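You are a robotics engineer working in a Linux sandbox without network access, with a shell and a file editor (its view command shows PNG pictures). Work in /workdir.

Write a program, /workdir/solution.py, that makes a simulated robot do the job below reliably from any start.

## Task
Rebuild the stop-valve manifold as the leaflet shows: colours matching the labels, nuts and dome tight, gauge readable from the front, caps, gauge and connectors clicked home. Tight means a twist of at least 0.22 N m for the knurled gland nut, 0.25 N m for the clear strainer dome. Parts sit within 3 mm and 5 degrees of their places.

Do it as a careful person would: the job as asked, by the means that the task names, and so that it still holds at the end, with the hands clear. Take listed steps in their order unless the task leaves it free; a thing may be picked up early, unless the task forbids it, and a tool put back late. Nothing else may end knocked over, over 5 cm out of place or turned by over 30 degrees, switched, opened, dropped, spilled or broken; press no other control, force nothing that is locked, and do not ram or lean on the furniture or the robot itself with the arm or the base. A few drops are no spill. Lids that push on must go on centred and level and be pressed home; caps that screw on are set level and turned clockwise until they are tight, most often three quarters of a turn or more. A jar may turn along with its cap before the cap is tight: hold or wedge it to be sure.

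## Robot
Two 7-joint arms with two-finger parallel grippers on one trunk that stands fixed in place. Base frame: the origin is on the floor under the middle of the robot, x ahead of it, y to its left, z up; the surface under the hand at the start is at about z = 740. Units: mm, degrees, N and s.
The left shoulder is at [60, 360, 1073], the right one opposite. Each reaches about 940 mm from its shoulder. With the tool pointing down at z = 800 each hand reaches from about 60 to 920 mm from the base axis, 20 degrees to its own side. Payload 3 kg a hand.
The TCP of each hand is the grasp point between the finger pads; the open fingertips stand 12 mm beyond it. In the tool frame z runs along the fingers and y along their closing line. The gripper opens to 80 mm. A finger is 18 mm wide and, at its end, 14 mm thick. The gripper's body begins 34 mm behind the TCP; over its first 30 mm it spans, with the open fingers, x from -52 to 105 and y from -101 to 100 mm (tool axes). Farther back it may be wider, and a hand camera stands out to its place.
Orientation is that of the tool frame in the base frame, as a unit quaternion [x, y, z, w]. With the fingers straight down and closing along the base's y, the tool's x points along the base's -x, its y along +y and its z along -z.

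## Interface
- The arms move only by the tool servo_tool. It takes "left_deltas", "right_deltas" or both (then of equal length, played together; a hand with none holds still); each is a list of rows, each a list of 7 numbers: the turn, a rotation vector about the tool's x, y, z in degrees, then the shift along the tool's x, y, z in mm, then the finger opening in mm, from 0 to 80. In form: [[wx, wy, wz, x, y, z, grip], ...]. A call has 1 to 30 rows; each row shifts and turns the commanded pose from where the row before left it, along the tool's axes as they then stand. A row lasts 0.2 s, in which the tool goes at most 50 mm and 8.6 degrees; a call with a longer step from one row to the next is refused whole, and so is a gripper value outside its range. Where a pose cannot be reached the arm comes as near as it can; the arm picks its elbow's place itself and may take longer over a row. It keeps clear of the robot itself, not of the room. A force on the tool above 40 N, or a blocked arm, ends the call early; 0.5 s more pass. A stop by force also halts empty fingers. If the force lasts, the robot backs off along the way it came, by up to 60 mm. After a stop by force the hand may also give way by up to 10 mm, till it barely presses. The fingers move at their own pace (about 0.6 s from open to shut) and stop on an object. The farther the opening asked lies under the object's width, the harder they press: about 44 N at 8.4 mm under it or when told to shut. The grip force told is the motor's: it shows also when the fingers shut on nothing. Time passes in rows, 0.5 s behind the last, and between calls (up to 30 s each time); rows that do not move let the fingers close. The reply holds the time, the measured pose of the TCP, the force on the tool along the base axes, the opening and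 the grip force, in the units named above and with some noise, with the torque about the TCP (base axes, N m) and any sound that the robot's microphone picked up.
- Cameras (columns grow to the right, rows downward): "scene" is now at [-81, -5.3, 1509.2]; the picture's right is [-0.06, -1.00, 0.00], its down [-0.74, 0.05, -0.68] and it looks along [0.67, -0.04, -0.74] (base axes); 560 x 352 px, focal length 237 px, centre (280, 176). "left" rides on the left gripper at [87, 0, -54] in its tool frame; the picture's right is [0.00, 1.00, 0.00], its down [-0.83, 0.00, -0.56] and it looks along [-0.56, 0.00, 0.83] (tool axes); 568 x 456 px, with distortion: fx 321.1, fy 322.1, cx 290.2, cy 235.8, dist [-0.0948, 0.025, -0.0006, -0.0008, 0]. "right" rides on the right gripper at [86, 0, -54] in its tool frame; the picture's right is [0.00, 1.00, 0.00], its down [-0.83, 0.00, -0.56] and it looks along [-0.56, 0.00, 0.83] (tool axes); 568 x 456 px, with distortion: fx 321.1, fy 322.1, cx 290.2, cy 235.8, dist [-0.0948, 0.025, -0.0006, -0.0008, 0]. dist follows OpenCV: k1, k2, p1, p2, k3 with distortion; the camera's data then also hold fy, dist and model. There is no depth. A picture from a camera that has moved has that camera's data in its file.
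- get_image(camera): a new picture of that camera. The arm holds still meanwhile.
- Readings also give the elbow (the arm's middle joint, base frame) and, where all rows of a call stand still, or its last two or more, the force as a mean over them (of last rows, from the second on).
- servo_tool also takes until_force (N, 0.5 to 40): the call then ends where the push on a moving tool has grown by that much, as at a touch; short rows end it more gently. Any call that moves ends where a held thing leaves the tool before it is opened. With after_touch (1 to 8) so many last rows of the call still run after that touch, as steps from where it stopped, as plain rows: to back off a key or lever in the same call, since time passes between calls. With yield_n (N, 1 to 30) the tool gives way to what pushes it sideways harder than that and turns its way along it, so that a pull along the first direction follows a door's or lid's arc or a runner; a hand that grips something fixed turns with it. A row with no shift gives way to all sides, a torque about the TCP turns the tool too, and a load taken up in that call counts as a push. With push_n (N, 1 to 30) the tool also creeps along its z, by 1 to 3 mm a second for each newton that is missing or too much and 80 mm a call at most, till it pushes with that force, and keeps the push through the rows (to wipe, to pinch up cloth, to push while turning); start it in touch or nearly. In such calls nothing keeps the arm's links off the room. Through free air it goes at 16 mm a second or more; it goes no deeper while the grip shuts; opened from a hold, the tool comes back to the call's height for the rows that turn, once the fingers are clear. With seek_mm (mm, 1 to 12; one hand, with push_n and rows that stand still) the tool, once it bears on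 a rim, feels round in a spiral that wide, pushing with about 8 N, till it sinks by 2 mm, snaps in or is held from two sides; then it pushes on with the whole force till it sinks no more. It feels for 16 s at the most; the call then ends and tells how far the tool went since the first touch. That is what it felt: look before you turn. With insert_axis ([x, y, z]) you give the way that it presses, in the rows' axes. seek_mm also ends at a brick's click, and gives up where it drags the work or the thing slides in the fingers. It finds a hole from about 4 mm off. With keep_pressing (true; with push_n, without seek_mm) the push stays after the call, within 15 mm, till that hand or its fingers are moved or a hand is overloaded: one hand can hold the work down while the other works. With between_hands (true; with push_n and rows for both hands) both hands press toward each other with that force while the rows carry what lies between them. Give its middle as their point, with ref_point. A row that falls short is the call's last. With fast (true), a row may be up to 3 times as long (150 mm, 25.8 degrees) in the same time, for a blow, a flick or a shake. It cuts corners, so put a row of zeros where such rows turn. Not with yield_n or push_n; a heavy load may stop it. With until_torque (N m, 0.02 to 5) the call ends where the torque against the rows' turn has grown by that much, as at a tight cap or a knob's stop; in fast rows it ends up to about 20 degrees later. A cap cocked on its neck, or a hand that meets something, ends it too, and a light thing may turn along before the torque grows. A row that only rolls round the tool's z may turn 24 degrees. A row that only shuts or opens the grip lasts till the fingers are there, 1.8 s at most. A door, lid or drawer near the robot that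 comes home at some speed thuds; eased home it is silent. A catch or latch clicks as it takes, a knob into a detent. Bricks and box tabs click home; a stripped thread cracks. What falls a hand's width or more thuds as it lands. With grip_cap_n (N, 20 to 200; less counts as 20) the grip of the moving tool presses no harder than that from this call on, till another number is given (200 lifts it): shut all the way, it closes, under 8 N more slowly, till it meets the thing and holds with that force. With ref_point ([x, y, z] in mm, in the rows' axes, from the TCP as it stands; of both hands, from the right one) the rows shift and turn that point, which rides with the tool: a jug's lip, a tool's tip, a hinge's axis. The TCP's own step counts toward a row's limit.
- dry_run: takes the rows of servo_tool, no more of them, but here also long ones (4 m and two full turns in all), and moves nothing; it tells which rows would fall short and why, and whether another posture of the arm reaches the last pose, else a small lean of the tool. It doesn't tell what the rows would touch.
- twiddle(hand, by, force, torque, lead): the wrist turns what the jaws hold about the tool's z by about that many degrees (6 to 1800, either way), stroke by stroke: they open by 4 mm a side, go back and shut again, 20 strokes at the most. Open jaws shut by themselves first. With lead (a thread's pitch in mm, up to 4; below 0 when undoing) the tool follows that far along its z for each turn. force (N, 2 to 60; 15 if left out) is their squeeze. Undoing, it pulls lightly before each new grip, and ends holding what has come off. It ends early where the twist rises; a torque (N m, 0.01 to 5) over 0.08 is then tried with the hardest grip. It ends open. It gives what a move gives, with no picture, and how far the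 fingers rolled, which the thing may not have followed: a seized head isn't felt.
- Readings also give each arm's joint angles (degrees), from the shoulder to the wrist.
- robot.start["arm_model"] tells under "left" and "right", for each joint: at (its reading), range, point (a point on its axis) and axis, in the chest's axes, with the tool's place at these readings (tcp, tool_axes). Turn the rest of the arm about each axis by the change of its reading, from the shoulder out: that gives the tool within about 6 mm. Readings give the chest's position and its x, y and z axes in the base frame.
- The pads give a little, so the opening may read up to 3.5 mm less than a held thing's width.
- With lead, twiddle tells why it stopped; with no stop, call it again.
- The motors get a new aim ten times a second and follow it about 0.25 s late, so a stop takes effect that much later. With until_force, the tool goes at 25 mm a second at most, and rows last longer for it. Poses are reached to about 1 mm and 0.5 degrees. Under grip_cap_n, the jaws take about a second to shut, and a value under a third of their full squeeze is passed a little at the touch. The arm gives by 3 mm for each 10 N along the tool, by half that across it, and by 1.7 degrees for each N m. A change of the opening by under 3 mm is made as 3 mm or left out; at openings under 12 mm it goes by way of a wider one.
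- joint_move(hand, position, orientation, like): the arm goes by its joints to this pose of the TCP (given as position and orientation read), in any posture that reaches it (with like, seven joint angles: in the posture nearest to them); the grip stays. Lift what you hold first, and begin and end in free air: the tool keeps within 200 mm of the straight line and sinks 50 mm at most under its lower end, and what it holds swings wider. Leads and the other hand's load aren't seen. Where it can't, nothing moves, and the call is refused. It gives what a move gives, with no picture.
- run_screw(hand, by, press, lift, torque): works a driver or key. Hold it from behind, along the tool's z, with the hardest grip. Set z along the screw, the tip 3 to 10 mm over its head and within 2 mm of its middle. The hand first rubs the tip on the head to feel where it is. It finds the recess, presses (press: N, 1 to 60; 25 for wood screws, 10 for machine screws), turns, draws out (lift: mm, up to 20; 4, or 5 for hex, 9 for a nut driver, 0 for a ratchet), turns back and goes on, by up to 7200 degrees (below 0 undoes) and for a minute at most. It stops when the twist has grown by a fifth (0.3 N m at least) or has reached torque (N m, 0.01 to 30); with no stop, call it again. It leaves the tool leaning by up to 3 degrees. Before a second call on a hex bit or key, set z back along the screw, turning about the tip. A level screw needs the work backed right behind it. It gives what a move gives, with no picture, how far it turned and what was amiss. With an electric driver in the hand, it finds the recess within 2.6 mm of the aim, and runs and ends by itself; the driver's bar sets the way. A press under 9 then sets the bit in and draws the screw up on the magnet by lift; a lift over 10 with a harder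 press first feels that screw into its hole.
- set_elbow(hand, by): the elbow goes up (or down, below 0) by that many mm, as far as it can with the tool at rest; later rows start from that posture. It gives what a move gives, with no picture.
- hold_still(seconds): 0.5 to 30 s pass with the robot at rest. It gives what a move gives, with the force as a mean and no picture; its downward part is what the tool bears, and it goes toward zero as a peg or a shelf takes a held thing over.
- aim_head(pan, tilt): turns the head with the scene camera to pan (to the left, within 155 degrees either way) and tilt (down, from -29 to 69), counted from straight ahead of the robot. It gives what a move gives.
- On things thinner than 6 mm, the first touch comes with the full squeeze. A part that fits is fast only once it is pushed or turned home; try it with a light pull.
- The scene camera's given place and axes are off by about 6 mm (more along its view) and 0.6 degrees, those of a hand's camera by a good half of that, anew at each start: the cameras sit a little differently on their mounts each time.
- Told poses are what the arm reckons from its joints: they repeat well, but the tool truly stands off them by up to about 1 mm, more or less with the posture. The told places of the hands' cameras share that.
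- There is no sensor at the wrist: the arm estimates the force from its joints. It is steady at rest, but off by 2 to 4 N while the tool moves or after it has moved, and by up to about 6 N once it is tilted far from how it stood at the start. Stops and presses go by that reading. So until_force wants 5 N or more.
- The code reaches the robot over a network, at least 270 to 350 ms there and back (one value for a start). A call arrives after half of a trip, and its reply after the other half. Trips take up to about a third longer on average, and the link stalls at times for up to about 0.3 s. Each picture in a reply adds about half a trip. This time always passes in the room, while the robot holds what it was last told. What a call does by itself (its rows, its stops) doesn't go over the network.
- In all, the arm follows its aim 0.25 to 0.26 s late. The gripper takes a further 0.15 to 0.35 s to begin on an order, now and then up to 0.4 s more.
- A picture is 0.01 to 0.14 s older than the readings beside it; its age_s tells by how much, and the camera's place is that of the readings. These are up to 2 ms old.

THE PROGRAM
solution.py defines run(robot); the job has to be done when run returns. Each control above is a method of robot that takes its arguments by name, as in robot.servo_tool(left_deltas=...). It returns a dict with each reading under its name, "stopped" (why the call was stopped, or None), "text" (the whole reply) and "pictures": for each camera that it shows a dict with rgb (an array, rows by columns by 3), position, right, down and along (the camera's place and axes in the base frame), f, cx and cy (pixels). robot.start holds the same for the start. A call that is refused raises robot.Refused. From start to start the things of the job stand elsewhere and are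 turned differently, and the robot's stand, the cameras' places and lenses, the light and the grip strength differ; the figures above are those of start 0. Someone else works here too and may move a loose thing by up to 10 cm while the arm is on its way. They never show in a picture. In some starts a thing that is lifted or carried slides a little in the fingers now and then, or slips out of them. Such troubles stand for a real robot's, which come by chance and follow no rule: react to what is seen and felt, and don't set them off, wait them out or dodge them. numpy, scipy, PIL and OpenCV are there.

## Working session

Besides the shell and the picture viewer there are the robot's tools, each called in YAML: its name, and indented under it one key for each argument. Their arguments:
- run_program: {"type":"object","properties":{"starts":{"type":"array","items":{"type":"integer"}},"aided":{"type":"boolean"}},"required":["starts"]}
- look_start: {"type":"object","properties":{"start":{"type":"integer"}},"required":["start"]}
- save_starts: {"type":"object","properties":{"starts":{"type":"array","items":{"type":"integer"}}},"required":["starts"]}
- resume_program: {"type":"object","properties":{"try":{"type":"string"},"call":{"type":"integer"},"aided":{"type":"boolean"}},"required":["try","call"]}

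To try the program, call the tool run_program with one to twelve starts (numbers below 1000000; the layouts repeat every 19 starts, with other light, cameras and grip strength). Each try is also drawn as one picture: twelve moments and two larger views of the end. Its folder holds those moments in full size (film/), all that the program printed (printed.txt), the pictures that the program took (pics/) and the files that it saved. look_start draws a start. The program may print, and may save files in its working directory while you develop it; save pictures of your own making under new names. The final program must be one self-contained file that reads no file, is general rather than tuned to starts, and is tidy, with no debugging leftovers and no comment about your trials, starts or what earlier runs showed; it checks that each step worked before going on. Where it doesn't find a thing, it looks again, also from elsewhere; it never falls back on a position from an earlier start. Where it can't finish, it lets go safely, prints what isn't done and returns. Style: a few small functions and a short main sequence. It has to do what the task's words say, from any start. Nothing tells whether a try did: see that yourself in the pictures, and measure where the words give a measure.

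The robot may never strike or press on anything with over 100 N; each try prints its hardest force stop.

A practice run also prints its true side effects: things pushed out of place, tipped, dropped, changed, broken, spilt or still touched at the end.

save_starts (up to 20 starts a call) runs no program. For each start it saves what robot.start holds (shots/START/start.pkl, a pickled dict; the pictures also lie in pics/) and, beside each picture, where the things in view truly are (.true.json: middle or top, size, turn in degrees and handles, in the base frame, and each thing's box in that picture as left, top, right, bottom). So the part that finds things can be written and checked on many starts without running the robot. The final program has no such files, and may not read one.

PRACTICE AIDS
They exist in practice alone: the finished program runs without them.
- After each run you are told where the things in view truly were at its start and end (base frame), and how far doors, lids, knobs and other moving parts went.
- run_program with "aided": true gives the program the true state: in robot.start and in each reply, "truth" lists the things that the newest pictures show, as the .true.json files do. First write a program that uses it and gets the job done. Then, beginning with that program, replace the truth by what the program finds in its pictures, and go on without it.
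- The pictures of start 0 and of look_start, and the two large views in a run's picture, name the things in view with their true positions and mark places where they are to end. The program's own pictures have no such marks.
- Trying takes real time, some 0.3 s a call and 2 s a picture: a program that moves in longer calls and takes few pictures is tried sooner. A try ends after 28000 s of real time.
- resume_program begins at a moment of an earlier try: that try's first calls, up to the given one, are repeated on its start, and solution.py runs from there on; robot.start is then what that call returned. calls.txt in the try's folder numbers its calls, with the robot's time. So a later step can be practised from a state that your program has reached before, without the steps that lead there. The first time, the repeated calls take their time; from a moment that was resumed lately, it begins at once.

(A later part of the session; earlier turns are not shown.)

```bash
cd /workdir && cat src/c_shapes.py src/d_match.py
```

```text
# ---------------------------------------------------------------- shapes

# colour: log(red/green), log(blue/green), log brightness against white paper; then their spreads
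COLOURS = {
    "red": (1.02, -0.1, -1.15, 0.28, 0.14, 0.6), "blue": (-0.35, 0.59, -1.05, 0.16, 0.14, 0.6),
    "green": (-0.6, -0.52, -1.25, 0.2, 0.15, 0.6), "orange": (0.72, -0.68, -1.0, 0.1, 0.14, 0.5),
    "brass": (0.23, -0.82, -0.82, 0.1, 0.22, 0.6), "black": (0.04, 0.0, -1.47, 0.08, 0.08, 0.32),
    "steel": (0.05, -0.03, -0.95, 0.1, 0.12, 0.55), "white": (0.0, 0.0, -0.35, 0.06, 0.07, 0.45),
    "clear": (-0.2, 0.15, -0.68, 0.1, 0.08, 0.5), "sheen": (-0.2, 0.15, -0.55, 0.08, 0.07, 0.5),
    "dark": (0.1, -0.1, -2.1, 0.3, 0.3, 0.55),
}


@dataclass(frozen=True)
class Ring:
    """A tube about an upright axis through (x, y). A body is a tuple of them; those not drawn only hide others."""
    bottom: float
    top: float
    outer: float
    inner: float
    colour: str
    x: float = 0.0
    y: float = 0.0
    lobes: float = 0.0
    drawn: bool = True

    def at(self, angles, radius, z):
        if radius == self.outer:
            radius = radius - self.lobes * np.cos(8 * angles)
        return np.stack(np.broadcast_arrays(self.x + radius * np.cos(angles), self.y + radius * np.sin(angles), z), -1)

    def holds(self, points):
        x, y = points[..., 0] - self.x, points[..., 1] - self.y
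        radius = np.hypot(x, y)
        outer = self.outer - self.lobes * np.cos(8 * np.arctan2(y, x)) if self.lobes else self.outer
        return ((radius < outer - 0.1) & (radius >= self.inner * 1.01)
                & (points[..., 2] > self.bottom + 0.05) & (points[..., 2] < self.top - 0.05))


def in_sight(body, points, eye):
    """Which points of a body the eye sees past the body itself."""
    path = points[:, None] + unit(eye - points)[:, None] * np.geomspace(0.8, 90, 30)[:, None]
    return ~np.any([ring.holds(path).any(1) for ring in body], 0)


def outline(body, eye):
    """Points and directions of the edges at which the eye sees past a body's rings, in the body's axes."""
    points, tangents = [], []
    for ring in (ring for ring in body if ring.drawn):
        spots, ways = [], []
        for radius, z in itertools.product({ring.outer, ring.inner} - {0}, (ring.bottom, ring.top)):
            angles = np.linspace(0, 2 * np.pi, 8 * int(2 + radius / 4), endpoint=False)
            spots.append(ring.at(angles, radius, z))
            ways.append(ring.at(angles + 0.02, radius, z) - ring.at(angles - 0.02, radius, z))
        towards = eye[:2] - (ring.x, ring.y)
        if norm(towards) > 2 * ring.outer:
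            for side in (1, -1):
                angle = np.arctan2(towards[1], towards[0]) + side * np.arccos(ring.outer / norm(towards))
                spots.append(ring.at(angle, ring.outer, np.arange(ring.bottom + 1.5, ring.top - 1, 2.5)))
                ways.append(np.tile(UP, (len(spots[-1]), 1)))
        spots, ways = np.concatenate(spots), np.concatenate(ways)
        beyond = spots + 1.2 * unit(spots - eye)
        crease = np.any([other.holds(beyond) for other in body if other.colour == ring.colour], 0)
        points.append(spots[~crease])
        tangents.append(ways[~crease])
    points, tangents = np.concatenate(points), unit(np.concatenate(tangents))
    seen = in_sight(body, points, eye)
    return points[seen], tangents[seen]


def skin(body, eye):
    """For each colour of a body, points well within the faces that the eye sees."""
    patches = {}
    angles = np.arange(12) * np.pi / 6
    for ring in (ring for ring in body if ring.drawn):
        radii = (ring.outer + ring.inner) / 2, max(ring.outer - 2, (ring.outer + ring.inner) / 2)
        points = [ring.at(angles, radius - 0.01, z) for radius in radii for z in (ring.bottom, ring.top)]
        facing = [np.full(12, abs(unit(eye)[2]) > 0.3)] * 4
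        for z in np.arange(ring.bottom + 4, ring.top - 2, 6):
            points.append(ring.at(angles, ring.outer, z))
            facing.append(np.c_[np.cos(angles), np.sin(angles)] @ unit(eye)[:2] > 0.35)
        points = np.concatenate(points)[np.concatenate(facing)]
        patches.setdefault(ring.colour, []).append(points[in_sight(body, points, eye)])
    return {colour: np.concatenate(points) for colour, points in patches.items() if sum(map(len, points))}


@cache
def shell(body, spacing):
    """Points all over the outside of a body."""
    points = []
    for ring in body:
        angles = np.linspace(0, 2 * np.pi, int(7 * ring.outer / spacing) + 4)
        points += [ring.at(angles, ring.outer, z) for z in np.arange(ring.bottom, ring.top, spacing)]
        points += [ring.at(angles, radius, z) for radius in np.arange(ring.outer, ring.inner, -spacing)
                   for z in (ring.bottom, ring.top)]
    return np.concatenate(points)


# ---------------------------------------------------------------- the parts and the manifold

@dataclass(frozen=True)
class Kind:
    """A kind of part. Heights count from its foot, that of the seat from the table."""
    name: str
    body: tuple
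    grips: tuple            # height of the pads' middle, and the part's width there
    seat: float             # where its foot ends up
    travel: float = 0.0     # the last stretch, over which it is screwed or pressed home
    screws: bool = False
    clicks: bool = False
    period: float = 0.0     # the turn after which it looks the same, if it is not round
    wall: float = 0.0       # the radius of the pads' middle, if it is taken by its wall
    reversible: bool = False

    @property
    def height(self):
        return self.body[-1].top

    @property
    def middle(self):
        return np.array([0, 0, self.height / 2])

    @property
    def tall(self):
        return self.height > 40


def cartridge(colour):
    body = (Ring(0.8, 20.3, 9.8, 0, colour), Ring(20.3, 35, 6.8, 0, colour), Ring(35, 45.6, 4.9, 0, "brass"),
            Ring(45.6, 53.6, 3.4, 0, "brass"))
    return Kind(f"{colour} cartridge", body, ((33, 14), (46, 10)), 46)


def cap(colour):
    body = Ring(0.6, 9, 9.3, 3.8, colour), Ring(9, 12.9, 9.3, 0, colour)
    return Kind(f"{colour} cap", body, ((12, 19),), 92.5, travel=2, clicks=True)


NUT = Kind("gland nut", (Ring(0.8, 12, 18.5, 14.5, "brass"), Ring(12, 14.8, 18.5, 7.3, "brass")),
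           ((13, 38),), 55, travel=5, screws=True)
WHEEL = Kind("handwheel", (Ring(1.5, 10.7, 21, 4.9, "black", lobes=0.7),), ((11, 44),), 80, period=45, reversible=True)
SEAL = Kind("sealing ring", (Ring(0.1, 7.9, 25.9, 19.7, "orange"),), ((12.5, 8),), 46,
            travel=19, wall=21.8, reversible=True)
STRAINER = Kind("strainer", (Ring(0, 0.2, 9.7, 0, "dark"), Ring(1, 55, 12.7, 0, "steel"), Ring(55.8, 56, 9.7, 0, "dark")),
                ((45, 26),), 46, reversible=True)
DOME = Kind("dome", (Ring(0.8, 16.1, 25.6, 23.6, "clear"), Ring(16.2, 16.5, 25.7, 23.6, "sheen"),
                     Ring(1, 49.5, 23.4, 0, "dark", drawn=False), Ring(50, 50.3, 19.6, 0, "sheen"),
                     Ring(16.6, 53, 23.7, 23.5, "clear")), ((40, 47.5), (29, 47.5)), 54, travel=6, screws=True)
GAUGE = Kind("gauge", (Ring(0.5, 14, 6, 0, "brass"), Ring(14, 24, 8.5, 0, "brass"), Ring(24, 41.6, 19.7, 0, "steel"),
                       Ring(41.6, 42.4, 18.1, 0, "white")), ((36, 40), (42, 40)), 32, travel=5, clicks=True, period=360)
CONNECTOR = Kind("connector", (Ring(0.5, 14.7, 7.4, 2.7, "white"), Ring(14.7, 26.9, 11.4, 2.7, "white"),
                               Ring(26.9, 48.8, 5.5, 2.7, "white")), ((41, 12),), 24, travel=9.5, clicks=True)

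# The manifold's axes start on the table under its first valve: x away from the labels, y toward the strainer.
VALVES = [(0, y) for y in (0, -66, -132)]
OUTLETS = [(-58, y) for _, y in VALVES]
BOWL, SOCKET = (0, 130), (0, 63)
PORTS = (*(Ring(46, 65, 14.2, 10.4, "brass", *port) for port in VALVES),
         *(Ring(14, 37, 12.5, 8, "brass", *port) for port in OUTLETS),
         Ring(46, 65, 19.2, 13.7, "brass", *BOWL), Ring(34, 45.5, 14, 6.5, "brass", *SOCKET))
PLATE = (-97, -175, 0), (38, 175, 8)
CASTING = np.concatenate([box(*PLATE, 1.4), box((-18, -154, 8), (18, 160, 46), 1.4), box((-11, 160, 8), (11, 178, 40), 1.4),
                          *(box((x, y - 9, 8), (0, y + 9, 30), 1.4) for x, y in OUTLETS),
                          shell((Ring(8, 46, 28, 0, "brass", *BOWL),), 1.4)])


def leaflet(colours):
    """The parts and their ports in the leaflet's order, given the colours of the three labels."""
    return [*zip(map(cartridge, colours), VALVES), *((NUT, port) for port in VALVES),
            *((WHEEL, port) for port in VALVES), *zip(map(cap, colours), VALVES),
            (SEAL, BOWL), (STRAINER, BOWL), (DOME, BOWL), (GAUGE, SOCKET), *((CONNECTOR, port) for port in OUTLETS)]


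def seated(kind, port):
    """A part's body on its seat, in the manifold's axes."""
    return tuple(replace(ring, bottom=ring.bottom + kind.seat, top=ring.top + kind.seat, x=port[0], y=port[1])
                 for ring in kind.body)


def hiding(body):
    return tuple(replace(ring, drawn=False) for ring in body)


# ---------------------------------------------------------------- finding things in pictures

def edge_pixels(view, body, pose):
    """The body's outline in a view: its points in the body's axes, their pixels and their normals there."""
    points, tangents = outline(body, pose.local(view.pos))
    pixels = view.project(pose.apply(points))
    return points, pixels, unit(view.project(pose.apply(points + 0.1 * tangents)) - pixels)[:, ::-1] * [1, -1]


def rate(views, body, pose, shifts=np.zeros((1, 3))):
    """How well, up to 1, the views' edges and colours agree with the body at each shift of its pose."""
    edges, colours = [], {}
    for view in views:
        points, pixels, normals = edge_pixels(view, body, pose)
        middle = pose.apply(points.mean(0))
        slides = (view.project(middle + shifts) - view.project(middle))[:, None]
        doubled = np.c_[normals[:, 0] ** 2 - normals[:, 1] ** 2, 2 * normals.prod(1)]
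        edges.append([np.sum(sample(view.edges, pixels + slides) * doubled, -1), sample(view.mask, pixels + slides)])
        for colour, spots in skin(body, pose.local(view.pos)).items():
            spots = view.project(pose.apply(spots)) + slides
            seen = sample(view.mask, spots)
            colours.setdefault(colour, []).append([likeness(sample(view.shades, spots), colour) * seen, seen])

    def mean(samples, prior):
        values, weights = np.concatenate(samples, -1).sum(-1)
        return np.maximum(values + prior, 0) / (weights + 10)

    return mean(edges, 0) * np.prod([mean(samples, 3) for samples in colours.values()], 0) ** (0.5 / len(colours))


def edge_offsets(view, pixels, normals, reach):
    """How far along each normal the nearest strong edge lies, and how much that is worth."""
    steps = np.arange(-reach - 1, reach + 1.01, 0.25)
    profile = sample(view.tones, pixels[:, None] + normals[:, None] * steps[:, None])
    rise = norm(profile[:, 4:] - profile[:, :-4], axis=-1)
    peak = np.argmax(rise * np.exp(-0.5 * (steps[2:-2] / reach) ** 2), 1)
    rise = rise * (np.abs(np.arange(rise.shape[1]) - peak[:, None]) <= 5)
    strength = rise.max(1)
    mass = np.maximum(rise - 0.7 * strength[:, None], 1e-9)
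    worth = strength ** 2 / (strength ** 2 + 0.03 ** 2) * (sample(view.mask, pixels) > 0.99)
    return mass @ steps[2:-2] / mass.sum(1), worth


def refine(views, body, pose, ways, reaches):
    """Lays the body's outline on the views' edges. Ways are rows of shift and turn, as large as is likely."""
    pivot, spent = shell(body, 6).mean(0), np.zeros(len(ways))
    for reach in reaches:
        slopes, measures = [], []
        for view in views:
            points, pixels, normals = edge_pixels(view, body, pose)
            measures.append(edge_offsets(view, pixels, normals, reach))
            slopes.append([np.sum((view.project(pose.moved(0.01 * way, pivot).apply(points)) - pixels) * normals, 1)
                           for way in ways])
        slopes, (offsets, worth) = 100 * np.hstack(slopes), np.hstack(measures)
        step = np.zeros(len(ways))
        for scale in np.geomspace(reach, 0.6, 5):
            weighted = slopes * worth / (1 + ((offsets - step @ slopes) / scale) ** 2)
            step = np.linalg.solve(weighted @ slopes.T + 2 * np.eye(len(step)), weighted @ offsets - 2 * spent)
        pose, spent = pose.moved(step @ ways, pivot), spent + step
    return pose


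def freedoms(shifts, turns=(0, 0, 0)):
    ways = np.diag([*shifts, *turns]).astype(float)
    return ways[ways.any(1)]


def settle(views, body, pose, ways, span=4.5, reaches=(3, 2, 1.5)):
    """The best pose of the body within a span of the given one, and its rating."""
    shifts = ground((-span, span, -span, span), 1.0, 0).reshape(-1, 3)
    pose = refine(views, body, pose.shifted(shifts[rate(views, body, pose, shifts).argmax()]), ways, reaches)
    return pose, rate(views, body, pose)[0]


def best_views(views, point, count=6):
    around = point + ground((-30, 30, -30, 30), 20, 0)
    return sorted(views, key=lambda view: -sample(view.mask, view.project(around)).mean() ** 3
                  * view.faces(point) / norm(view.pos - point))[:count]


def read_dial(views, pose):
    """The gauge's pose, turned about its axis so that its x points to the top of the dial."""
    angles = np.radians(np.arange(360))
    spots = pose.apply([GAUGE.body[-1].at(angles, radius, GAUGE.height) for radius in np.arange(3, 14.1, 0.5)])
    darkness = 0
    for view in views:
        pixels = view.project(spots)
        grey = sample(view.tones[..., 0], pixels)
        dark = np.clip(1 - grey / ndimage.maximum_filter1d(grey, 41, mode="wrap"), 0, 0.3) * sample(view.mask, pixels)
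        darkness = darkness + np.sqrt(dark).mean(0)
    needle = np.argmax(ndimage.gaussian_filter1d(darkness, 2, mode="wrap"))
    return Pose(pose.pos, pose.rot @ turn([0, 0, needle - 135]))


def read_labels(views, manifold):
    """The colours of the three labels, from the first valve on."""
    def match(colour, valve):
        spots = manifold.apply(ground((-90, -78, valve[1] - 20, valve[1] + 20), 2, 8))
        return sum(likeness(sample(view.shades, view.project(spots)), colour).mean()
                   for view in best_views(views, spots[0, 0]))
    return max(itertools.permutations(("red", "blue", "green")), key=lambda colours: sum(map(match, colours, VALVES)))
```

```bash
cd /workdir && cat src/d_search.py src/e_room.py src/f_arm.py
```

```text
class Focus:
    """Many views laid over each other on level planes: each plane shows sharply what lies at its height."""
    LAYER = 4.0

    def __init__(self, views, area=AREA):
        self.views, self.area, self.planes = views, area, {}

    def plane(self, layer):
        """The edges and shades of a plane."""
        if layer not in self.planes:
            coarse = ground(self.area, 5 * CELL, TABLE + layer * self.LAYER)
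            total = 1e-6
            for view in self.views:
                weight = np.clip(unit(view.pos - coarse)[..., 2:], 0, 1) ** 6 * view.faces(coarse)[..., None]
                fine = cv2.resize(np.float32(np.dstack([view.project(coarse), weight])), None, fx=5, fy=5)
                seen = cv2.remap(view.masked, fine[..., :2].copy(), None, cv2.INTER_LINEAR)
                total = total + seen * fine[..., 2:] / np.float32([*view.white, 255])
            balanced = total[..., :3] / total[..., 3:]
            self.planes[layer] = edges_of(tones_of(balanced), total[..., 3] > 0.01), shades_of(balanced)
        return self.planes[layer]

    def gather(self, points, maps):
        """The mean, for each cell as the origin, of what maps(layer, index) holds at the points."""
        cells = np.round((points - TABLE * UP) / (-CELL, -CELL, self.LAYER)).astype(int)
        return sum(np.roll(maps(layer, i), (x, y), (0, 1)) for i, (x, y, layer) in enumerate(cells)) / len(cells)

    def scores(self, body, pose, colour_map):
        """How well the body, seen from above, fits when its pose is shifted to each cell."""
        eye = pose.local(pose.pos + 1e4 * UP)
        points, tangents = outline(body, eye)
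        x, y, _ = (tangents @ pose.rot.T).T
        doubled = np.float32([x * x - y * y, -2 * x * y]).T
        edges = self.gather(pose.apply(points), lambda layer, i: cv2.transform(self.plane(layer)[0], doubled[i:i + 1]))
        colours = [self.gather(pose.apply(spots), lambda layer, _: colour_map(layer, colour))
                   for colour, spots in skin(body, eye).items()]
        return np.maximum(edges, 0) * np.prod(colours, 0) ** (0.5 / len(colours))

    def proposals(self, body, poses, count):
        """The likeliest places of a body, each in the best of the poses (which stand over the origin)."""
        colour_map = lru_cache(40)(lambda layer, colour: likeness(self.plane(layer)[1], colour))
        best = choice = 0
        for index, pose in enumerate(poses):
            scores = self.scores(body, pose, colour_map)
            best, choice = np.maximum(best, scores), np.where(scores > best, index, choice)
        peaks = np.argwhere(best == cv2.dilate(best, np.ones((11, 11))))
        peaks = peaks[np.argsort(-best[tuple(peaks.T)])[:count]]
        cells = ground(self.area, CELL, 0)
        return [poses[choice[i, j]].shifted(cells[i, j]) for i, j in peaks]


# ---------------------------------------------------------------- room to move

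def cells_of(points, cell=CELL):
    """The indices of the points in a map of the area."""
    counts = np.subtract(AREA[1::2], AREA[::2]) // cell
    return tuple(np.clip((points[..., :2] - AREA[::2]) // cell, 0, counts - 1).astype(int).T)


def disc(radius):
    return cv2.getStructuringElement(cv2.MORPH_ELLIPSE, (2 * int(np.ceil(radius / CELL)) + 1,) * 2)


def stereo_points(first, second):
    """What two views taken side by side both see, matched in their pictures of the table's plane."""
    a, b = sorted((first, second), key=lambda view: view.pos[1])
    step = 1.5
    grid = ground((a.pos[0] - 10, a.pos[0] + 900, a.pos[1] - 700, a.pos[1] + 520), step, TABLE)
    pixels = a.project(grid), b.project(grid)
    matcher = cv2.StereoSGBM_create(-8, 112, 5, P1=600, P2=3600, disp12MaxDiff=1, uniquenessRatio=8,
                                    speckleWindowSize=80, speckleRange=1, mode=cv2.STEREO_SGBM_MODE_SGBM_3WAY)
    shift = matcher.compute(sample(a.rgb, pixels[0]), sample(b.rgb, pixels[1])) / 16
    columns = np.clip(np.arange(shift.shape[1]) - np.round(shift).astype(int), 0, shift.shape[1] - 1)
    good = (shift > -8) & (sample(a.mask, pixels[0]) * np.take_along_axis(sample(b.mask, pixels[1]), columns, 1) > 0.99)
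    share = shift[good] * step / (shift[good] * step + b.pos[1] - a.pos[1])
    return grid[good] + share[:, None] * (a.pos - grid[good])


def relief(views):
    """The height of everything in the area; zero where it was not seen."""
    maps = []
    for first, second in zip(views, views[1:]):
        if abs(first.pos[0] - second.pos[0]) < 10 and 40 < abs(first.pos[1] - second.pos[1]) < 100:
            points = stereo_points(first, second)
            maps.append(np.zeros(ground(AREA, 2 * CELL, 0).shape[:2], np.float32))
            np.maximum.at(maps[-1], cells_of(points, 2 * CELL), points[:, 2])
    maps = np.sort(maps, 0)[::-1]
    heights = np.take_along_axis(maps, np.maximum(1, ((maps > 0).sum(0) - 1) // 2)[None], 0)[0]
    return cv2.resize(cv2.medianBlur(heights, 3), None, fx=2, fy=2, interpolation=cv2.INTER_NEAREST)


def mosaic(views, points):
    """How white the views show points, up to about 1."""
    total = 1e-9
    for view in views:
        weight = view.faces(points) * (300 / norm(points - view.pos, axis=-1)) ** 4
        total = total + sample(view.masked, view.project(points)) * weight[..., None] / [*view.white, 255]
    return total[..., :3].min(-1) / total[..., 3]


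def leaflets(views, nearest):
    """The height map of the leaflets that lean back behind the work: white paper that is sharp on a leaning plane."""
    slope, feet = np.tan(np.radians(30)), nearest + np.arange(0, 81, 3)
    rise, y, _ = np.moveaxis(ground((30, 140, *AREA[2:]), CELL, 0), -1, 0)
    greys = [mosaic(views, np.dstack([foot + slope * rise, y, TABLE + rise])) for foot in feet]
    white = ndimage.grey_closing(np.percentile(greys, 75, axis=1), (1, 11))
    paper = white > np.percentile(white, [10, 60]).mean()
    sharp = ndimage.uniform_filter1d(np.square(np.diff(greys, axis=1)).sum(1), 31)
    best = ndimage.median_filter(filled(sharp.argmax(0), ndimage.binary_erosion(paper.all(0), iterations=8)), 31)
    heights = np.minimum(ground(AREA, CELL, 0)[..., 0] - feet[best], 290 * slope) / slope
    return np.float32((TABLE + heights) * (heights > 0) * paper[best, np.arange(len(best))])


def filled(values, known):
    """The values, each unknown one replaced by the nearest that is known."""
    return values[tuple(ndimage.distance_transform_edt(~known, return_distances=False, return_indices=True))]


def painted(clouds):
    """The height map of clouds of points."""
    heights = np.zeros(ground(AREA, CELL, 0).shape[:2], np.float32)
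    for points in clouds:
        np.maximum.at(heights, cells_of(points), points[:, 2])
    return heights


@cache
def hand_points(opening):
    """Points on the gripper and its camera, in the tool's axes."""
    finger = np.concatenate([box((-9, 0, -5.5), (9, 14, 11.5), 4), box((-9, 8, -14), (9, 20, -7), 4),
                             box((-9, 14, -34), (9, 26, -17), 4)]) + (0, opening / 2, 0)
    return np.concatenate([finger, finger * (1, -1, 1), box((-21, -102, -115), (21, 102, -34), 7),
                           box((-52, -14, -82), (-27, 14, -45), 7), box((74, -14, -83), (110, 14, -50), 7),
                           box((21, -14, -115), (95, 14, -70), 9)])


class Space:
    """Tells how near points come to the measured things and to the scenery, whose heights tend to read high."""
    COSTS = {14: 0, 8: 0.5, 4: 1.5, 2: 4}

    def __init__(self, things, scenery):
        self.things, self.heights = things, np.maximum(things, scenery)
        self.solid = cv2.dilate(things, disc(2))
        self.maps = {margin: cv2.dilate(self.heights, disc(margin)) + margin for margin in self.COSTS}

    def overlap(self, points, floor=TABLE):
        """How far the points have to rise to be just clear of the measured things and a floor."""
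        return np.max(np.maximum(self.solid[cells_of(points)], floor) + 1.5 - points[:, 2])

    def crowding(self, points):
        """Zero with room to spare, more with less, infinite in touch."""
        if self.overlap(points) > 0:
            return np.inf
        cells, heights = cells_of(points), points[:, 2]
        for margin, cost in self.COSTS.items():
            depth = np.max(self.maps[margin][cells] - heights)
            if depth < 0:
                return cost
        return 8 + depth if depth < 20 else np.inf

    def shortfall(self, points):
        """How far the points have to rise to have room to spare, also over a part that stands where none is known."""
        return np.max(np.maximum(self.maps[14][cells_of(points)], TABLE + 66) - points[:, 2])


# ---------------------------------------------------------------- arms
# A station is a pose of the tool: x, y, z, yaw and tilt. Its yaw is not wrapped, so the wrist stays in its range.

class Trouble(Exception):
    """A step did not work."""


class Stuck(Trouble):
    """A step did not work, and trying again will not help."""


def tool_at(station):
    return Pose(station[:3], attitude(*station[3:]))


def raised(station, rise):
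    return station + (0, 0, rise, 0, 0)


def between(start, goal, stride):
    count = int(max(norm((goal - start)[:3]) / stride, norm((goal - start)[3:]) / 7.5)) + 1
    return np.linspace(start, goal, count + 1)[1:]


class Arm:
    STILL = [0] * 6
    BALL = np.array([(0, 0, -1), *(attitude(yaw, tilt)[:, 2] for tilt in (40, 75) for yaw in range(0, 360, 40))])

    def __init__(self, robot, hand):
        self.robot, self.hand, self.side = robot, hand, 1 if hand == "left" else -1
        self.shoulder = np.array([60, 360 * self.side, 1073])
        self.rest = np.array([380.0, 540 * self.side, 1060, 0, 0])
        self.opening, self.mount, self.white, self.clicked = 80.0, np.zeros(6), None, False
        self.load = self.grasp = self.held = None
        self.read(robot.start)

    def read(self, reply):
        self.tool = Pose(np.array(reply[f"{self.hand}_position"], float),
                         Rotation.from_quat(reply[f"{self.hand}_orientation"]).as_matrix())
        self.gap, self.joints = reply[f"{self.hand}_finger_gap"], reply[f"{self.hand}_joint angles"]
        middle = self.middle_yaw(self.tool.pos)
        self.station = np.r_[self.tool.pos, middle + wrap(heading(self.tool.rot[:, 1]) - 90 - middle),
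                             heading(-self.tool.rot[2, ::-2])]
        if self.load:
            self.load.pose = self.tool.outer(self.held)
            if "left the tool" in (reply["stopped"] or "") or self.gap < 2:
                self.load = None
                raise Trouble("it slipped out of the fingers")

    def call(self, control, **options):
        try:
            reply = getattr(self.robot, control)(**options)
        except self.robot.Refused as refusal:
            raise Trouble(f"{control} was refused: {refusal}")
        self.clicked |= any(line.startswith("heard") and ("snap" in line or "click" in line)
                            for line in reply["text"].splitlines())
        return reply

    def servo(self, rows, **options):
        """Plays rows of turn and shift; returns why it stopped short, if it did."""
        reply = self.call("servo_tool", **{f"{self.hand}_deltas": [[*map(float, row), self.opening] for row in rows]},
                          **options)
        self.read(reply)
        return reply["stopped"]

    def follow(self, stations, **options):
        tools = [self.tool, *map(tool_at, stations)]
        steps = [before.inner(after) for before, after in zip(tools, tools[1:])]
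        rows = [[*Rotation.from_matrix(step.rot).as_rotvec(degrees=True), *step.pos] for step in steps]
        return self.servo(rows + [self.STILL], **options)

    def go(self, goal, stride=45.0, within=2.0, **options):
        """Goes straight to a station; returns why it stopped short, if it did."""
        for _ in range(3 + len(between(self.station, goal, stride)) // 29):
            stopped = self.follow(between(self.station, goal, stride)[:29], **options)
            if stopped or norm((self.station - goal) * (1, 1, 1, 1.5, 1.5)) < within:
                return stopped
        return "out of reach"

    def move(self, goal, stride=45.0, within=2.0, **options):
        stopped = self.go(goal, stride, within, **options)
        if stopped:
            raise Trouble(f"the {self.hand} arm stopped: {stopped}")

    def sink(self, station, force):
        """Goes down slowly till it pushes with a force; it aims past the station, as the arm gives up and outward."""
        goal = raised(station, -1 - 0.7 * force)
        goal[:2] += 0.1 * (force - 6) * unit((self.shoulder - goal[:3])[:2])
        self.follow(between(self.station, goal, max(1.4, norm(self.station - goal) / 28)), until_force=force)

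    def roll(self, yaw, lead=0.0, **options):
        """Turns the upright tool about its own axis to a yaw, following a thread's lead."""
        angle = self.station[3] - yaw
        count = int(abs(angle) / 22.5) + 1
        return self.servo([np.array([0, 0, 1, 0, 0, lead / 360]) * angle / count] * count, **options)

    def grip(self, opening):
        if opening != self.opening:
            self.opening, self.load = float(opening), None
            self.servo([self.STILL])

    def release(self):
        if self.opening == 0 and self.gap > 2:
            self.grip(self.gap + 10)

    def withdraw(self):
        self.release()
        self.go(raised(self.station, 55), 20, within=12)

    def look(self):
        picture = self.call("get_image", camera=self.hand)["pictures"][self.hand]
        return View(picture, self.tool, self.gap, self.mount, self.white)

    @property
    def twisted(self):
        """Whether the elbow has wandered far from its place on top."""
        return abs(self.joints[2]) > 55

    def untwist(self):
        self.read(self.call("joint_move", hand=self.hand, position=self.rest[:3].tolist(), orientation=[0, 1, 0, 0],
                            like=[0, 0, 0, 120, 0, 60, 0]))

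    def middle_yaw(self, point):
        return heading(point[:3] - self.shoulder) - 45 * self.side

    def yaws(self, point, first=0.0, period=15):
        """The yaws, a period apart, that the wrist can take at a point."""
        middle = self.middle_yaw(point)
        yaws = middle + wrap(np.arange(first, first + 359, period) - middle)
        return yaws[np.abs(yaws - middle) < 152]

    def limb(self, tool):
        """The last joint, the wrist and the way from there to the elbow, with the elbow on top."""
        along = tool.rot[:, 2]
        last = tool.pos - 207 * along
        out = last - self.shoulder
        wrist = last - 88 * unit(out - along * (out @ along))
        span, back = norm(self.shoulder - wrist), unit(self.shoulder - wrist)
        bend = np.arccos(min(1, (392 ** 2 + span ** 2 - 326 ** 2) / (2 * 392 * span)))
        return last, wrist, np.cos(bend) * back + np.sin(bend) * unit(UP - back * back[2])

    def slack(self, station):
        """How many millimetres or degrees the arm is from the ends of its reach and the wrist's ranges."""
        tool = tool_at(station)
        _, wrist, forearm = self.limb(tool)
        span = norm(wrist - self.shoulder)
        x, y, z = unit(forearm + 0.21 * UP) @ tool.rot
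        nominal = self.middle_yaw(station) - station[3]
        roll = nominal + wrap(-heading((x, y)) - 45 * self.side - nominal)
        bend = heading((-z, np.hypot(x, y))) - min(15, abs(station[4]))
        return min(719 - span, span - 230, 280 + self.side * station[1], 154 - abs(roll), bend)

    def points(self, station, opening):
        """Points on the hand and on the underside of the wrist and the forearm."""
        tool = tool_at(station)
        last, wrist, forearm = self.limb(tool)
        across = unit(np.array([forearm[1], -forearm[0], 0]))
        balls = [(tool.apply((0, 0, -z)), 46) for z in (130, 160, 185)] + [((last + wrist) / 2, 54), (last, 54)]
        balls += [(wrist + side * across + far * forearm, 54) for side in (-50, 0, 50) for far in (0, 50, 100, 150)]
        return np.concatenate([tool.apply(hand_points(opening)), *(centre + radius * self.BALL for centre, radius in balls)])

    def strain(self, station, opening, space):
        """What a station costs: little when it is upright, well within reach and clear of things."""
        slack = min(self.slack(station), self.slack(raised(station, 60)))
        if slack < 1:
            return np.inf
        twist = wrap(station[3] - heading(station[:3] - self.shoulder))
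        return space.crowding(self.points(station, opening)) + abs(station[4]) / 12 + 12 / (slack + 2) + abs(twist) / 150

    def route(self, goal):
        """Stations that lead to the goal; a strained arm draws in and rights the hand before it turns it."""
        if min(map(self.slack, between(self.station, goal, 30))) > min(20, self.slack(self.station), self.slack(goal)) - 1:
            return np.array([self.station, goal])
        drawn = [end * (1, 1, 1, 1, 0) for end in (self.station, goal)]
        for end in drawn:
            reach = (end[:3] - self.shoulder)[:2]
            end[:2] = self.shoulder[:2] + unit(reach) * min(norm(reach), 590)
        return np.array([self.station, *drawn, goal])

    def travel(self, goal, space):
        """Rises, crosses clear of everything, and comes down on the goal."""
        route = self.route(goal)
        load = self.held.apply(shell(self.load.kind.body, 6)) if self.load else np.zeros((0, 3))
        stations = [route[0], *np.concatenate([between(a, b, 12) for a, b in zip(route, route[1:])])]
        route[:, 2] = np.maximum(route[:, 2], max(
            station[2] + space.shortfall(np.concatenate([self.points(station, round(self.gap)), tool_at(station).apply(load)]))
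            for station in stations))
        for station in (*route, goal):
            if norm(station - self.station) > 3:
                self.move(station, 25 if self.load else 45, within=8)

    def viewpoints(self, point, space):
        """Stations, spread round a point, from which the camera looks down on it."""
        stations = []
        for yaw in self.middle_yaw(point) + np.array([-130, -65, 0, 65, 130]):
            for slope in (15, 28, 42):
                rot = attitude(yaw, slope - 34)
                station = np.r_[point - rot @ (MOUNT_PLACE + 250 * MOUNT_TURN[:, 2]), yaw, slope - 34]
                if self.slack(station) > 8 and space.crowding(self.points(station, 80)) == 0:
                    stations.append(station)
                    break
        return stations if self.station[3] < self.middle_yaw(point) else stations[::-1]
```

```bash
cd /workdir && cat src/g_plan.py src/h_bench.py
```

```text
# ---------------------------------------------------------------- loose parts

@dataclass(eq=False)
class Part:
    kind: Kind
    pose: Pose
    lost: bool = False      # it may not be where its pose says
    square: bool = True     # it is known to stand plumb
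    searches: int = 0       # since it was last in a hand

    def points(self, spacing=1.4):
        return self.pose.apply(shell(self.kind.body, spacing))

    @property
    def middle(self):
        return self.pose.apply(self.kind.middle)

    @property
    def level(self):
        """Whether it stands on its foot or on its head."""
        return abs(self.pose.lean - 90) > 84

    @property
    def sunk(self):
        """Whether it stands in a hole of the rack or the manifold."""
        return self.kind.tall and not self.kind.screws and self.pose.lean < 12 and self.pose.pos[2] > TABLE + 3

    @property
    def visible(self):
        """Its body, without the foot that a hole hides."""
        return self.kind.body + hiding([Ring(-1, 14, 40, 0, "brass")] * int(self.sunk))

    def observed(self, views, span=4.5, reaches=(3, 2, 1.5)):
        """The part as it lies in views, and how well it fits them."""
        kind, pose, shifts = self.kind, self.pose, (8, 8, 3 * (len(views) > 1))
        if not self.square:
            pose, rating = settle(views, self.visible, pose, freedoms(shifts, (8, 8, 8)), span, reaches)
        if self.square or 90 - abs(pose.lean - 90) < (2.5 if kind.tall else 6):
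            ways = freedoms(shifts, (0, 0, 10 * (kind == WHEEL)))
            pose, rating = settle(views, self.visible, pose.plumbed(), ways, span, reaches)
        if kind.reversible and pose.lean > 90:
            pose = pose.moved(np.r_[0, 0, 0, 180 * pose.rot[:, 0]], kind.middle)
        return replace(self, pose=read_dial(views, pose) if kind == GAUGE and pose.lean < 15 else pose), rating


def standing(kind):
    """The poses, over the origin, in which a part stands on the table or in a rack."""
    foot = TABLE + (7 if kind in (GAUGE, CONNECTOR) else 0)
    return [Pose(foot * UP, turn([0, 0, yaw])) for yaw in ((0, 15, 30) if kind == WHEEL else (0,))]


def fallen(kind):
    """Groups of poses, over the origin, in which a part may rest on the table, the plate, the rack or the casting."""
    groups = [[pose.rot for pose in standing(kind)]] + [[turn([0, 180, 0])]] * (not kind.reversible)
    for lean, first in itertools.product((60, 90) if kind == GAUGE else (90,), (0,) if kind.reversible else (0, 180)):
        groups.append([turn([0, 0, first + yaw]) @ turn([0, lean, 0]) for yaw in range(0, 180, 20)])
    return [[Pose((TABLE + floor + 0.5 - np.min(shell(kind.body, 6) @ rot[2])) * UP - rot @ kind.middle * (1, 1, 0), rot)
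             for rot in rots for floor in (0, 8, 21, 46)] for rots in groups]


# ---------------------------------------------------------------- choosing how to take and set down a part

@dataclass
class Grasp:
    arm: Arm
    yaw: float
    tilt: float
    height: float           # of the pads' middle on the part
    width: float
    wall: float = 0.0       # how far the pads are off the part's axis, along their closing line
    short: float = 0.0      # how far they stop short of it
    lowest: float = 0.0     # the height under which the tool would touch something

    PLAY = 11

    @property
    def opening(self):
        return self.width + self.PLAY

    def station(self, part):
        yaw = self.yaw + (not part.level) * np.clip(wrap(heading(part.pose.rot[:, 2]) - self.yaw, 180), -15, 15)
        _, across, along = attitude(yaw, self.tilt).T
        pos = part.pose.apply(self.height * UP) + self.wall * across - self.short * unit(along * (1, 1, 0)) - 3 * along
        return np.r_[pos[:2], max(pos[2], self.lowest), yaw, self.tilt]

    def held(self, part):
        return tool_at(self.station(part)).inner(part.pose)

    def cover(self, part):
        """How much of the part's length lies between the pads; nothing if the part would meet the palm."""
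        held, body = self.held(part), part.kind.body
        heights = np.arange(0, part.kind.height, 0.5)
        gripped = np.any([(heights > ring.bottom) & (heights < ring.top)
                          for ring in body if self.wall or abs(2 * ring.outer - self.width) < 3], 0)
        x, _, z = held.apply(heights[gripped, None] * UP).T
        return np.sum((np.abs(x) < 8) & (np.abs(z - 3) < 8.5)) / 2 * (held.apply(shell(body, 6))[:, 2].min() > -31)


def grasps(arm, part, tilt, space):
    """The ways in which an arm can take a part at a tilt, each with its cost."""
    kind, floor = part.kind, max(TABLE, part.points(6)[:, 2].min() - 1)
    yaws = arm.yaws(part.middle) if part.level else arm.yaws(part.middle, heading(part.pose.rot[:, 2]), 180)
    shorts = (0, 5) if abs(tilt) > 25 and part.level else (0,)
    for yaw, grip, wall, short in itertools.product(yaws, kind.grips, {kind.wall, -kind.wall}, shorts):
        grasp = Grasp(arm, yaw, tilt, *grip, wall, short)
        station = grasp.station(part)
        if arm.slack(station) > 1:
            grasp.lowest = station[2] + space.overlap(tool_at(station).apply(hand_points(grasp.opening)), floor) + 1
            cover = grasp.cover(part)
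            strain = arm.strain(grasp.station(part), grasp.opening, space) if cover >= 3 else np.inf
            if strain < np.inf:
                yield strain + 6 / cover + short / 3 + kind.grips.index(grip), grasp


def holding(held, foot, yaw):
    """The station that stands a part, held in this pose to the tool, upright on a point."""
    tilt = heading(-held.rot[::-2, 2])
    return np.r_[foot - attitude(yaw, tilt) @ held.pos, yaw, tilt]


def cheapest(options):
    return min(options, key=lambda option: option[0], default=(np.inf, None))


def seating(grasp, kind, held, seat, space):
    """The cheapest yaw at which to bring a held part to its seat, with its cost."""
    arm, foot = grasp.arm, seat.pos + 22 * bool(kind.wall) * UP
    spin = heading(tool_at(holding(held, foot, 0)).outer(held).rot[:, 0])
    yaws = arm.yaws(foot, heading(seat.rot[:, 0]) - spin, kind.period) if kind.period else arm.yaws(foot)
    return cheapest((arm.strain(holding(held, foot, yaw), grasp.opening, space), yaw) for yaw in yaws)


def restings(grasp, kind, held, spots, space, limit=np.inf):
    """The stations at which a held part can be let go on the table, each with its cost; upright is cheapest."""
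    arm, upright = grasp.arm, holding(held, UP, 0)[4]
    for lean, ease in itertools.product((0, -90, 90, 180), (0, 6, 12)):
        tilt = wrap(upright + lean) - ease * np.sign(wrap(upright + lean))
        heights = attitude(0, tilt)[2]
        depth = -np.min(held.apply(shell(kind.body, 3)) @ heights)
        drop = max(0, 2 - np.min(hand_points(grasp.opening) @ heights) - depth)
        toll = (abs(lean) + ease + 2 * drop) / 3
        if not -61 < tilt < 41 or drop > 5 or toll + 1 > limit or ease and (abs(tilt) < 20 or kind.tall and not lean):
            continue
        for spot in spots:
            for yaw in arm.yaws(spot, period=30):
                aside = attitude(yaw, tilt) @ held.apply(kind.middle) * (1, 1, 0)
                station = np.r_[spot - aside + (depth + drop) * UP, yaw, tilt]
                cost = arm.strain(station, grasp.opening, space) + toll
                if abs(lean) == 90 and cost < np.inf:
                    cost += arm.strain(np.r_[spot + 28 * UP, yaw, -55 if lean < 0 else 35], grasp.opening, space)
                yield cost, station


def best_move(bench, part, seat, limit):
    """The cheapest way, under a limit, to bring a part to its seat or first to a clearing: cost, grasp, whether direct."""
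    kind, space, spots = part.kind, bench.space(part), bench.clearings(part)
    plain = [Grasp(arm, 0, 0, *kind.grips[0], kind.wall) for arm in bench.arms]
    least = min(12, *(seating(grasp, replace(kind, period=0), grasp.held(Part(kind, seat)), seat, space)[0] for grasp in plain))
    best = limit, None, False
    for tilt in sorted(range(-60, 41, 5), key=abs):
        if abs(tilt) / 12 + least > best[0]:
            break
        direct = part.pose.lean < 6 and (tilt == 0 if kind.screws or kind.wall else -26 < tilt < 21)
        for cost, grasp in sorted((pair for arm in bench.arms for pair in grasps(arm, part, tilt, space)), key=lambda pair: pair[0]):
            if direct and cost + least < best[0]:
                best = cheapest([best, (cost + seating(grasp, kind, grasp.held(part), seat, space)[0], grasp, True)])
            cost += least + 6
            detour, _ = cheapest(restings(grasp, kind, grasp.held(part), spots, space, best[0] - cost))
            best = cheapest([best, (cost + detour, grasp, False)])
    return best


def plan(bench, parts, port):
    """Which of the parts to take for a port, how to take it, and whether it can go straight there."""
    limit, chosen = np.inf, None
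    for part in parts:
        limit, grasp, direct = best_move(bench, part, bench.seat(part.kind, port), limit)
        chosen = (part, grasp, direct) if grasp else chosen
    return chosen



def raking(bench, part):
    """The cheapest way to hook the shut, slanting fingers into the ring and draw it back: start and end, or None."""
    space, options = bench.space(part), []
    for arm, length in itertools.product(bench.arms, (35, 50, 70)):
        for yaw in arm.yaws(part.middle):
            hooks = [Grasp(arm, yaw, -45, 15.2, -Grasp.PLAY, short=short) for short in (4, length / 2, length)]
            cost = sum(arm.strain(hook.station(part), 0, space) for hook in hooks)
            options += [(cost - length / 10, hooks[::2])] if cost < np.inf else []
    return cheapest(options)[1]

# ---------------------------------------------------------------- what is known of the bench

class Bench:
    SEEN = 0.2  # the rating from which a thing counts as seen

    def __init__(self, robot):
        self.arms = Arm(robot, "left"), Arm(robot, "right")
        self.loose, self.fitted, self.scenery = [], (), painted([])
        self.manifold, self.shifted = None, False

    def sweep(self, near=410, far=700):
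        """Pictures of the whole bench from above, in two rows by each hand."""
        views = {}
        for arm in self.arms:
            arm.move(raised(arm.station, max(0, 1030 - arm.station[2])), within=8)
            arm.move(arm.rest, within=8)
        for arm in self.arms:
            arm.grip(80)
            views[arm] = []
            for x, y in [(near, y) for y in range(350, -1, -70)] + [(far, y) for y in range(0, 351, 70)]:
                arm.move(np.array([x, arm.side * y, 1030, 0, 0]), within=4)
                views[arm].append(arm.look())
            arm.move(arm.rest, within=8)
        return views

    def survey(self, by_arm):
        """Seats the cameras, then finds the manifold, its labels, the parts and the heights of all else."""
        for arm, views in by_arm.items():
            arm.mount, arm.white = calibrate(views), paper_white(views)
            for view in views:
                view.white = arm.white
        focus = Focus(sum(by_arm.values(), []))
        self.find_manifold(focus)
        self.steps = leaflet(read_labels(focus.views, self.manifold))
        kinds = [kind for kind, _ in self.steps]
        for kind in dict.fromkeys(kinds):
            found = self.find(kind, focus, [standing(kind)], kinds.count(kind))
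            self.loose += found + [Part(kind, self.manifold, lost=True) for _ in range(kinds.count(kind) - len(found))]
        self.chart(relief(focus.views), leaflets(focus.views, self.manifold.pos[0] + 145))

    def chart(self, heights, boards):
        """Keeps the heights of what is neither manifold nor part, and where the table is bare."""
        self.bare = np.abs(heights - TABLE) < 6
        heights = filled(heights, heights > 0)
        heights[cv2.dilate(painted([self.manifold.apply(CASTING)]), disc(6)) + cv2.dilate(boards, disc(24)) > 0] = 0
        for part in self.known():
            near = cv2.dilate(painted([part.points()]), disc(16)) > 0
            heights[near] = np.minimum(heights[near], TABLE + 21 * part.sunk)
        self.scenery = np.maximum(heights * (heights > TABLE + 10), boards)

    def known(self):
        return [part for part in self.loose if not part.lost]

    def space(self, without=None):
        clouds = [self.manifold.apply(points) for points in (CASTING, shell(PORTS + self.fitted, 1.4))]
        return Space(painted(clouds + [part.points() for part in self.known() if part is not without]), self.scenery)

    def clearings(self, part):
        """Three spots of bare table within both arms' reach, the roomiest first."""
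        room = CELL * ndimage.distance_transform_edt(self.space(part).heights == 0)
        firm = ndimage.uniform_filter(self.bare.astype(float), 25) > 0.9
        spots = ground((380, 560, -140, 140), 20, TABLE).reshape(-1, 3)
        worth = np.minimum(room[cells_of(spots)], 100) * firm[cells_of(spots)] - norm(spots - part.middle, axis=1) / 30
        chosen = []
        for spot in spots[np.argsort(-worth)[:np.sum(worth > 0.5 * worth.max())]]:
            chosen += [spot] * all(norm(spot - other) >= 80 for other in chosen)
        return chosen[:3]

    def park(self, but=None):
        for arm in self.arms:
            if arm is not but and norm(arm.station - arm.rest) > 10:
                arm.travel(arm.rest, self.space())

    # ------------------------------------------------------------ the manifold

    def seat(self, kind, port):
        return self.manifold.outer(Pose(np.array([*port, kind.seat])))

    def rise(self, part, port):
        """How far a part sits above its seat; infinite if it is not on the port."""
        offset = self.seat(part.kind, port).local(part.pose.pos)
        return offset[2] if norm(offset[:2]) < 5 and part.pose.lean < 12 else np.inf

    def mouth(self, port):
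        """The height of what stands highest on a port."""
        return max(ring.top for ring in PORTS + self.fitted if (ring.x, ring.y) == port)

    def find_manifold(self, focus):
        body, ways = PORTS + self.fitted, freedoms((8, 8, 2), (0, 0, 3))
        poses = focus.proposals(body, [Pose(TABLE * UP, turn([0, 0, yaw])) for yaw in range(-24, 25, 3)], 3)
        pose, rating = max((settle(best_views(focus.views, pose.pos), body, pose, ways) for pose in poses),
                           key=lambda pair: pair[1])
        if rating < 1.5 * self.SEEN:
            raise Trouble("the manifold was not found")
        self.manifold, self.shifted = pose, False

    def sight(self, port, views, cover=()):
        """Corrects the manifold's pose from near views of a port; returns whether it was seen."""
        body = tuple(replace(ring, drawn=ring.drawn and np.hypot(ring.x - port[0], ring.y - port[1]) < 100)
                     for ring in PORTS + self.fitted) + hiding(cover)
        pose, rating = settle(views, body, self.manifold, freedoms((5, 5, 2 * (len(views) > 1)), (0, 0, 0.7)), 6.5)
        if rating > self.SEEN:
            self.manifold = pose
        return rating > self.SEEN

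    def seen_on(self, kind, port, views):
        """The pose in which views show a part on its port, or None."""
        body, rises = seated(kind, port), np.arange(-3, 25, 0.5)
        self.sight(port, views, body)
        ratings = rate(views, body + hiding(PORTS + self.fitted), self.manifold, rises[:, None] * UP)
        return self.seat(kind, port).shifted(rises[ratings.argmax()] * UP) if ratings.max() > 1.4 * self.SEEN else None

    # ------------------------------------------------------------ finding parts

    def find(self, kind, focus, groups, count):
        """Up to so many parts of a kind that rest on something and are not within a known thing."""
        found, space = [], self.space()
        for poses in groups:
            for pose in focus.proposals(Part(kind, poses[0]).visible, poses, count + (7 if len(groups) == 1 else 3)):
                part = Part(kind, pose, square=len(groups) == 1)
                part, rating = part.observed(best_views(focus.views, part.middle), reaches=(5, 3, 2, 1.5))
                points = part.points()
                heights, cells = points[:, 2], cells_of(points)
                buried = np.mean((heights < np.maximum(space.things[cells], TABLE) - 4)[heights < part.middle[2]])
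                if rating > self.SEEN and buried < 0.4 and np.min(heights - np.maximum(space.heights[cells], TABLE)) < 12:
                    found.append((rating, part))
        return [part for _, part in sorted(found, key=lambda pair: -pair[0])[:count]]

    def look_round(self, point):
        """Views of a point from several sides."""
        space, views = self.space(), []
        arm = max(self.arms, key=lambda arm: (len(arm.viewpoints(point, space)), arm.side * point[1]))
        self.park(arm)
        for station in arm.viewpoints(point, space):
            arm.travel(station, space)
            arm.grip(80)
            views.append(arm.look())
        return views

    def find_near(self, kind, port, point):
        """The pose of a part that lies round a point or on its port there, or None."""
        views = self.look_round(np.r_[point[:2], TABLE + 15])
        if len(views) < 2:
            return None
        pose = self.seen_on(kind, port, views) if norm((self.seat(kind, port).pos - point)[:2]) < 60 else None
        area = np.repeat(np.round(point[:2]), 2) + (-160, 160, -160, 160)
        return pose or next((part.pose for part in self.find(kind, Focus(views, area), fallen(kind), 1)), None)

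    def search(self, part, port):
        """Looks for a lost part round where it was last, then all over the bench."""
        part.searches += 1
        pose = self.find_near(part.kind, port, part.middle)
        if not pose:
            self.park()
            for guess in self.find(part.kind, Focus(sum(self.sweep().values(), [])), fallen(part.kind), 1):
                pose = self.find_near(part.kind, port, guess.middle) or guess.pose
        if pose:
            part.pose, part.lost, part.square = pose, False, False
```

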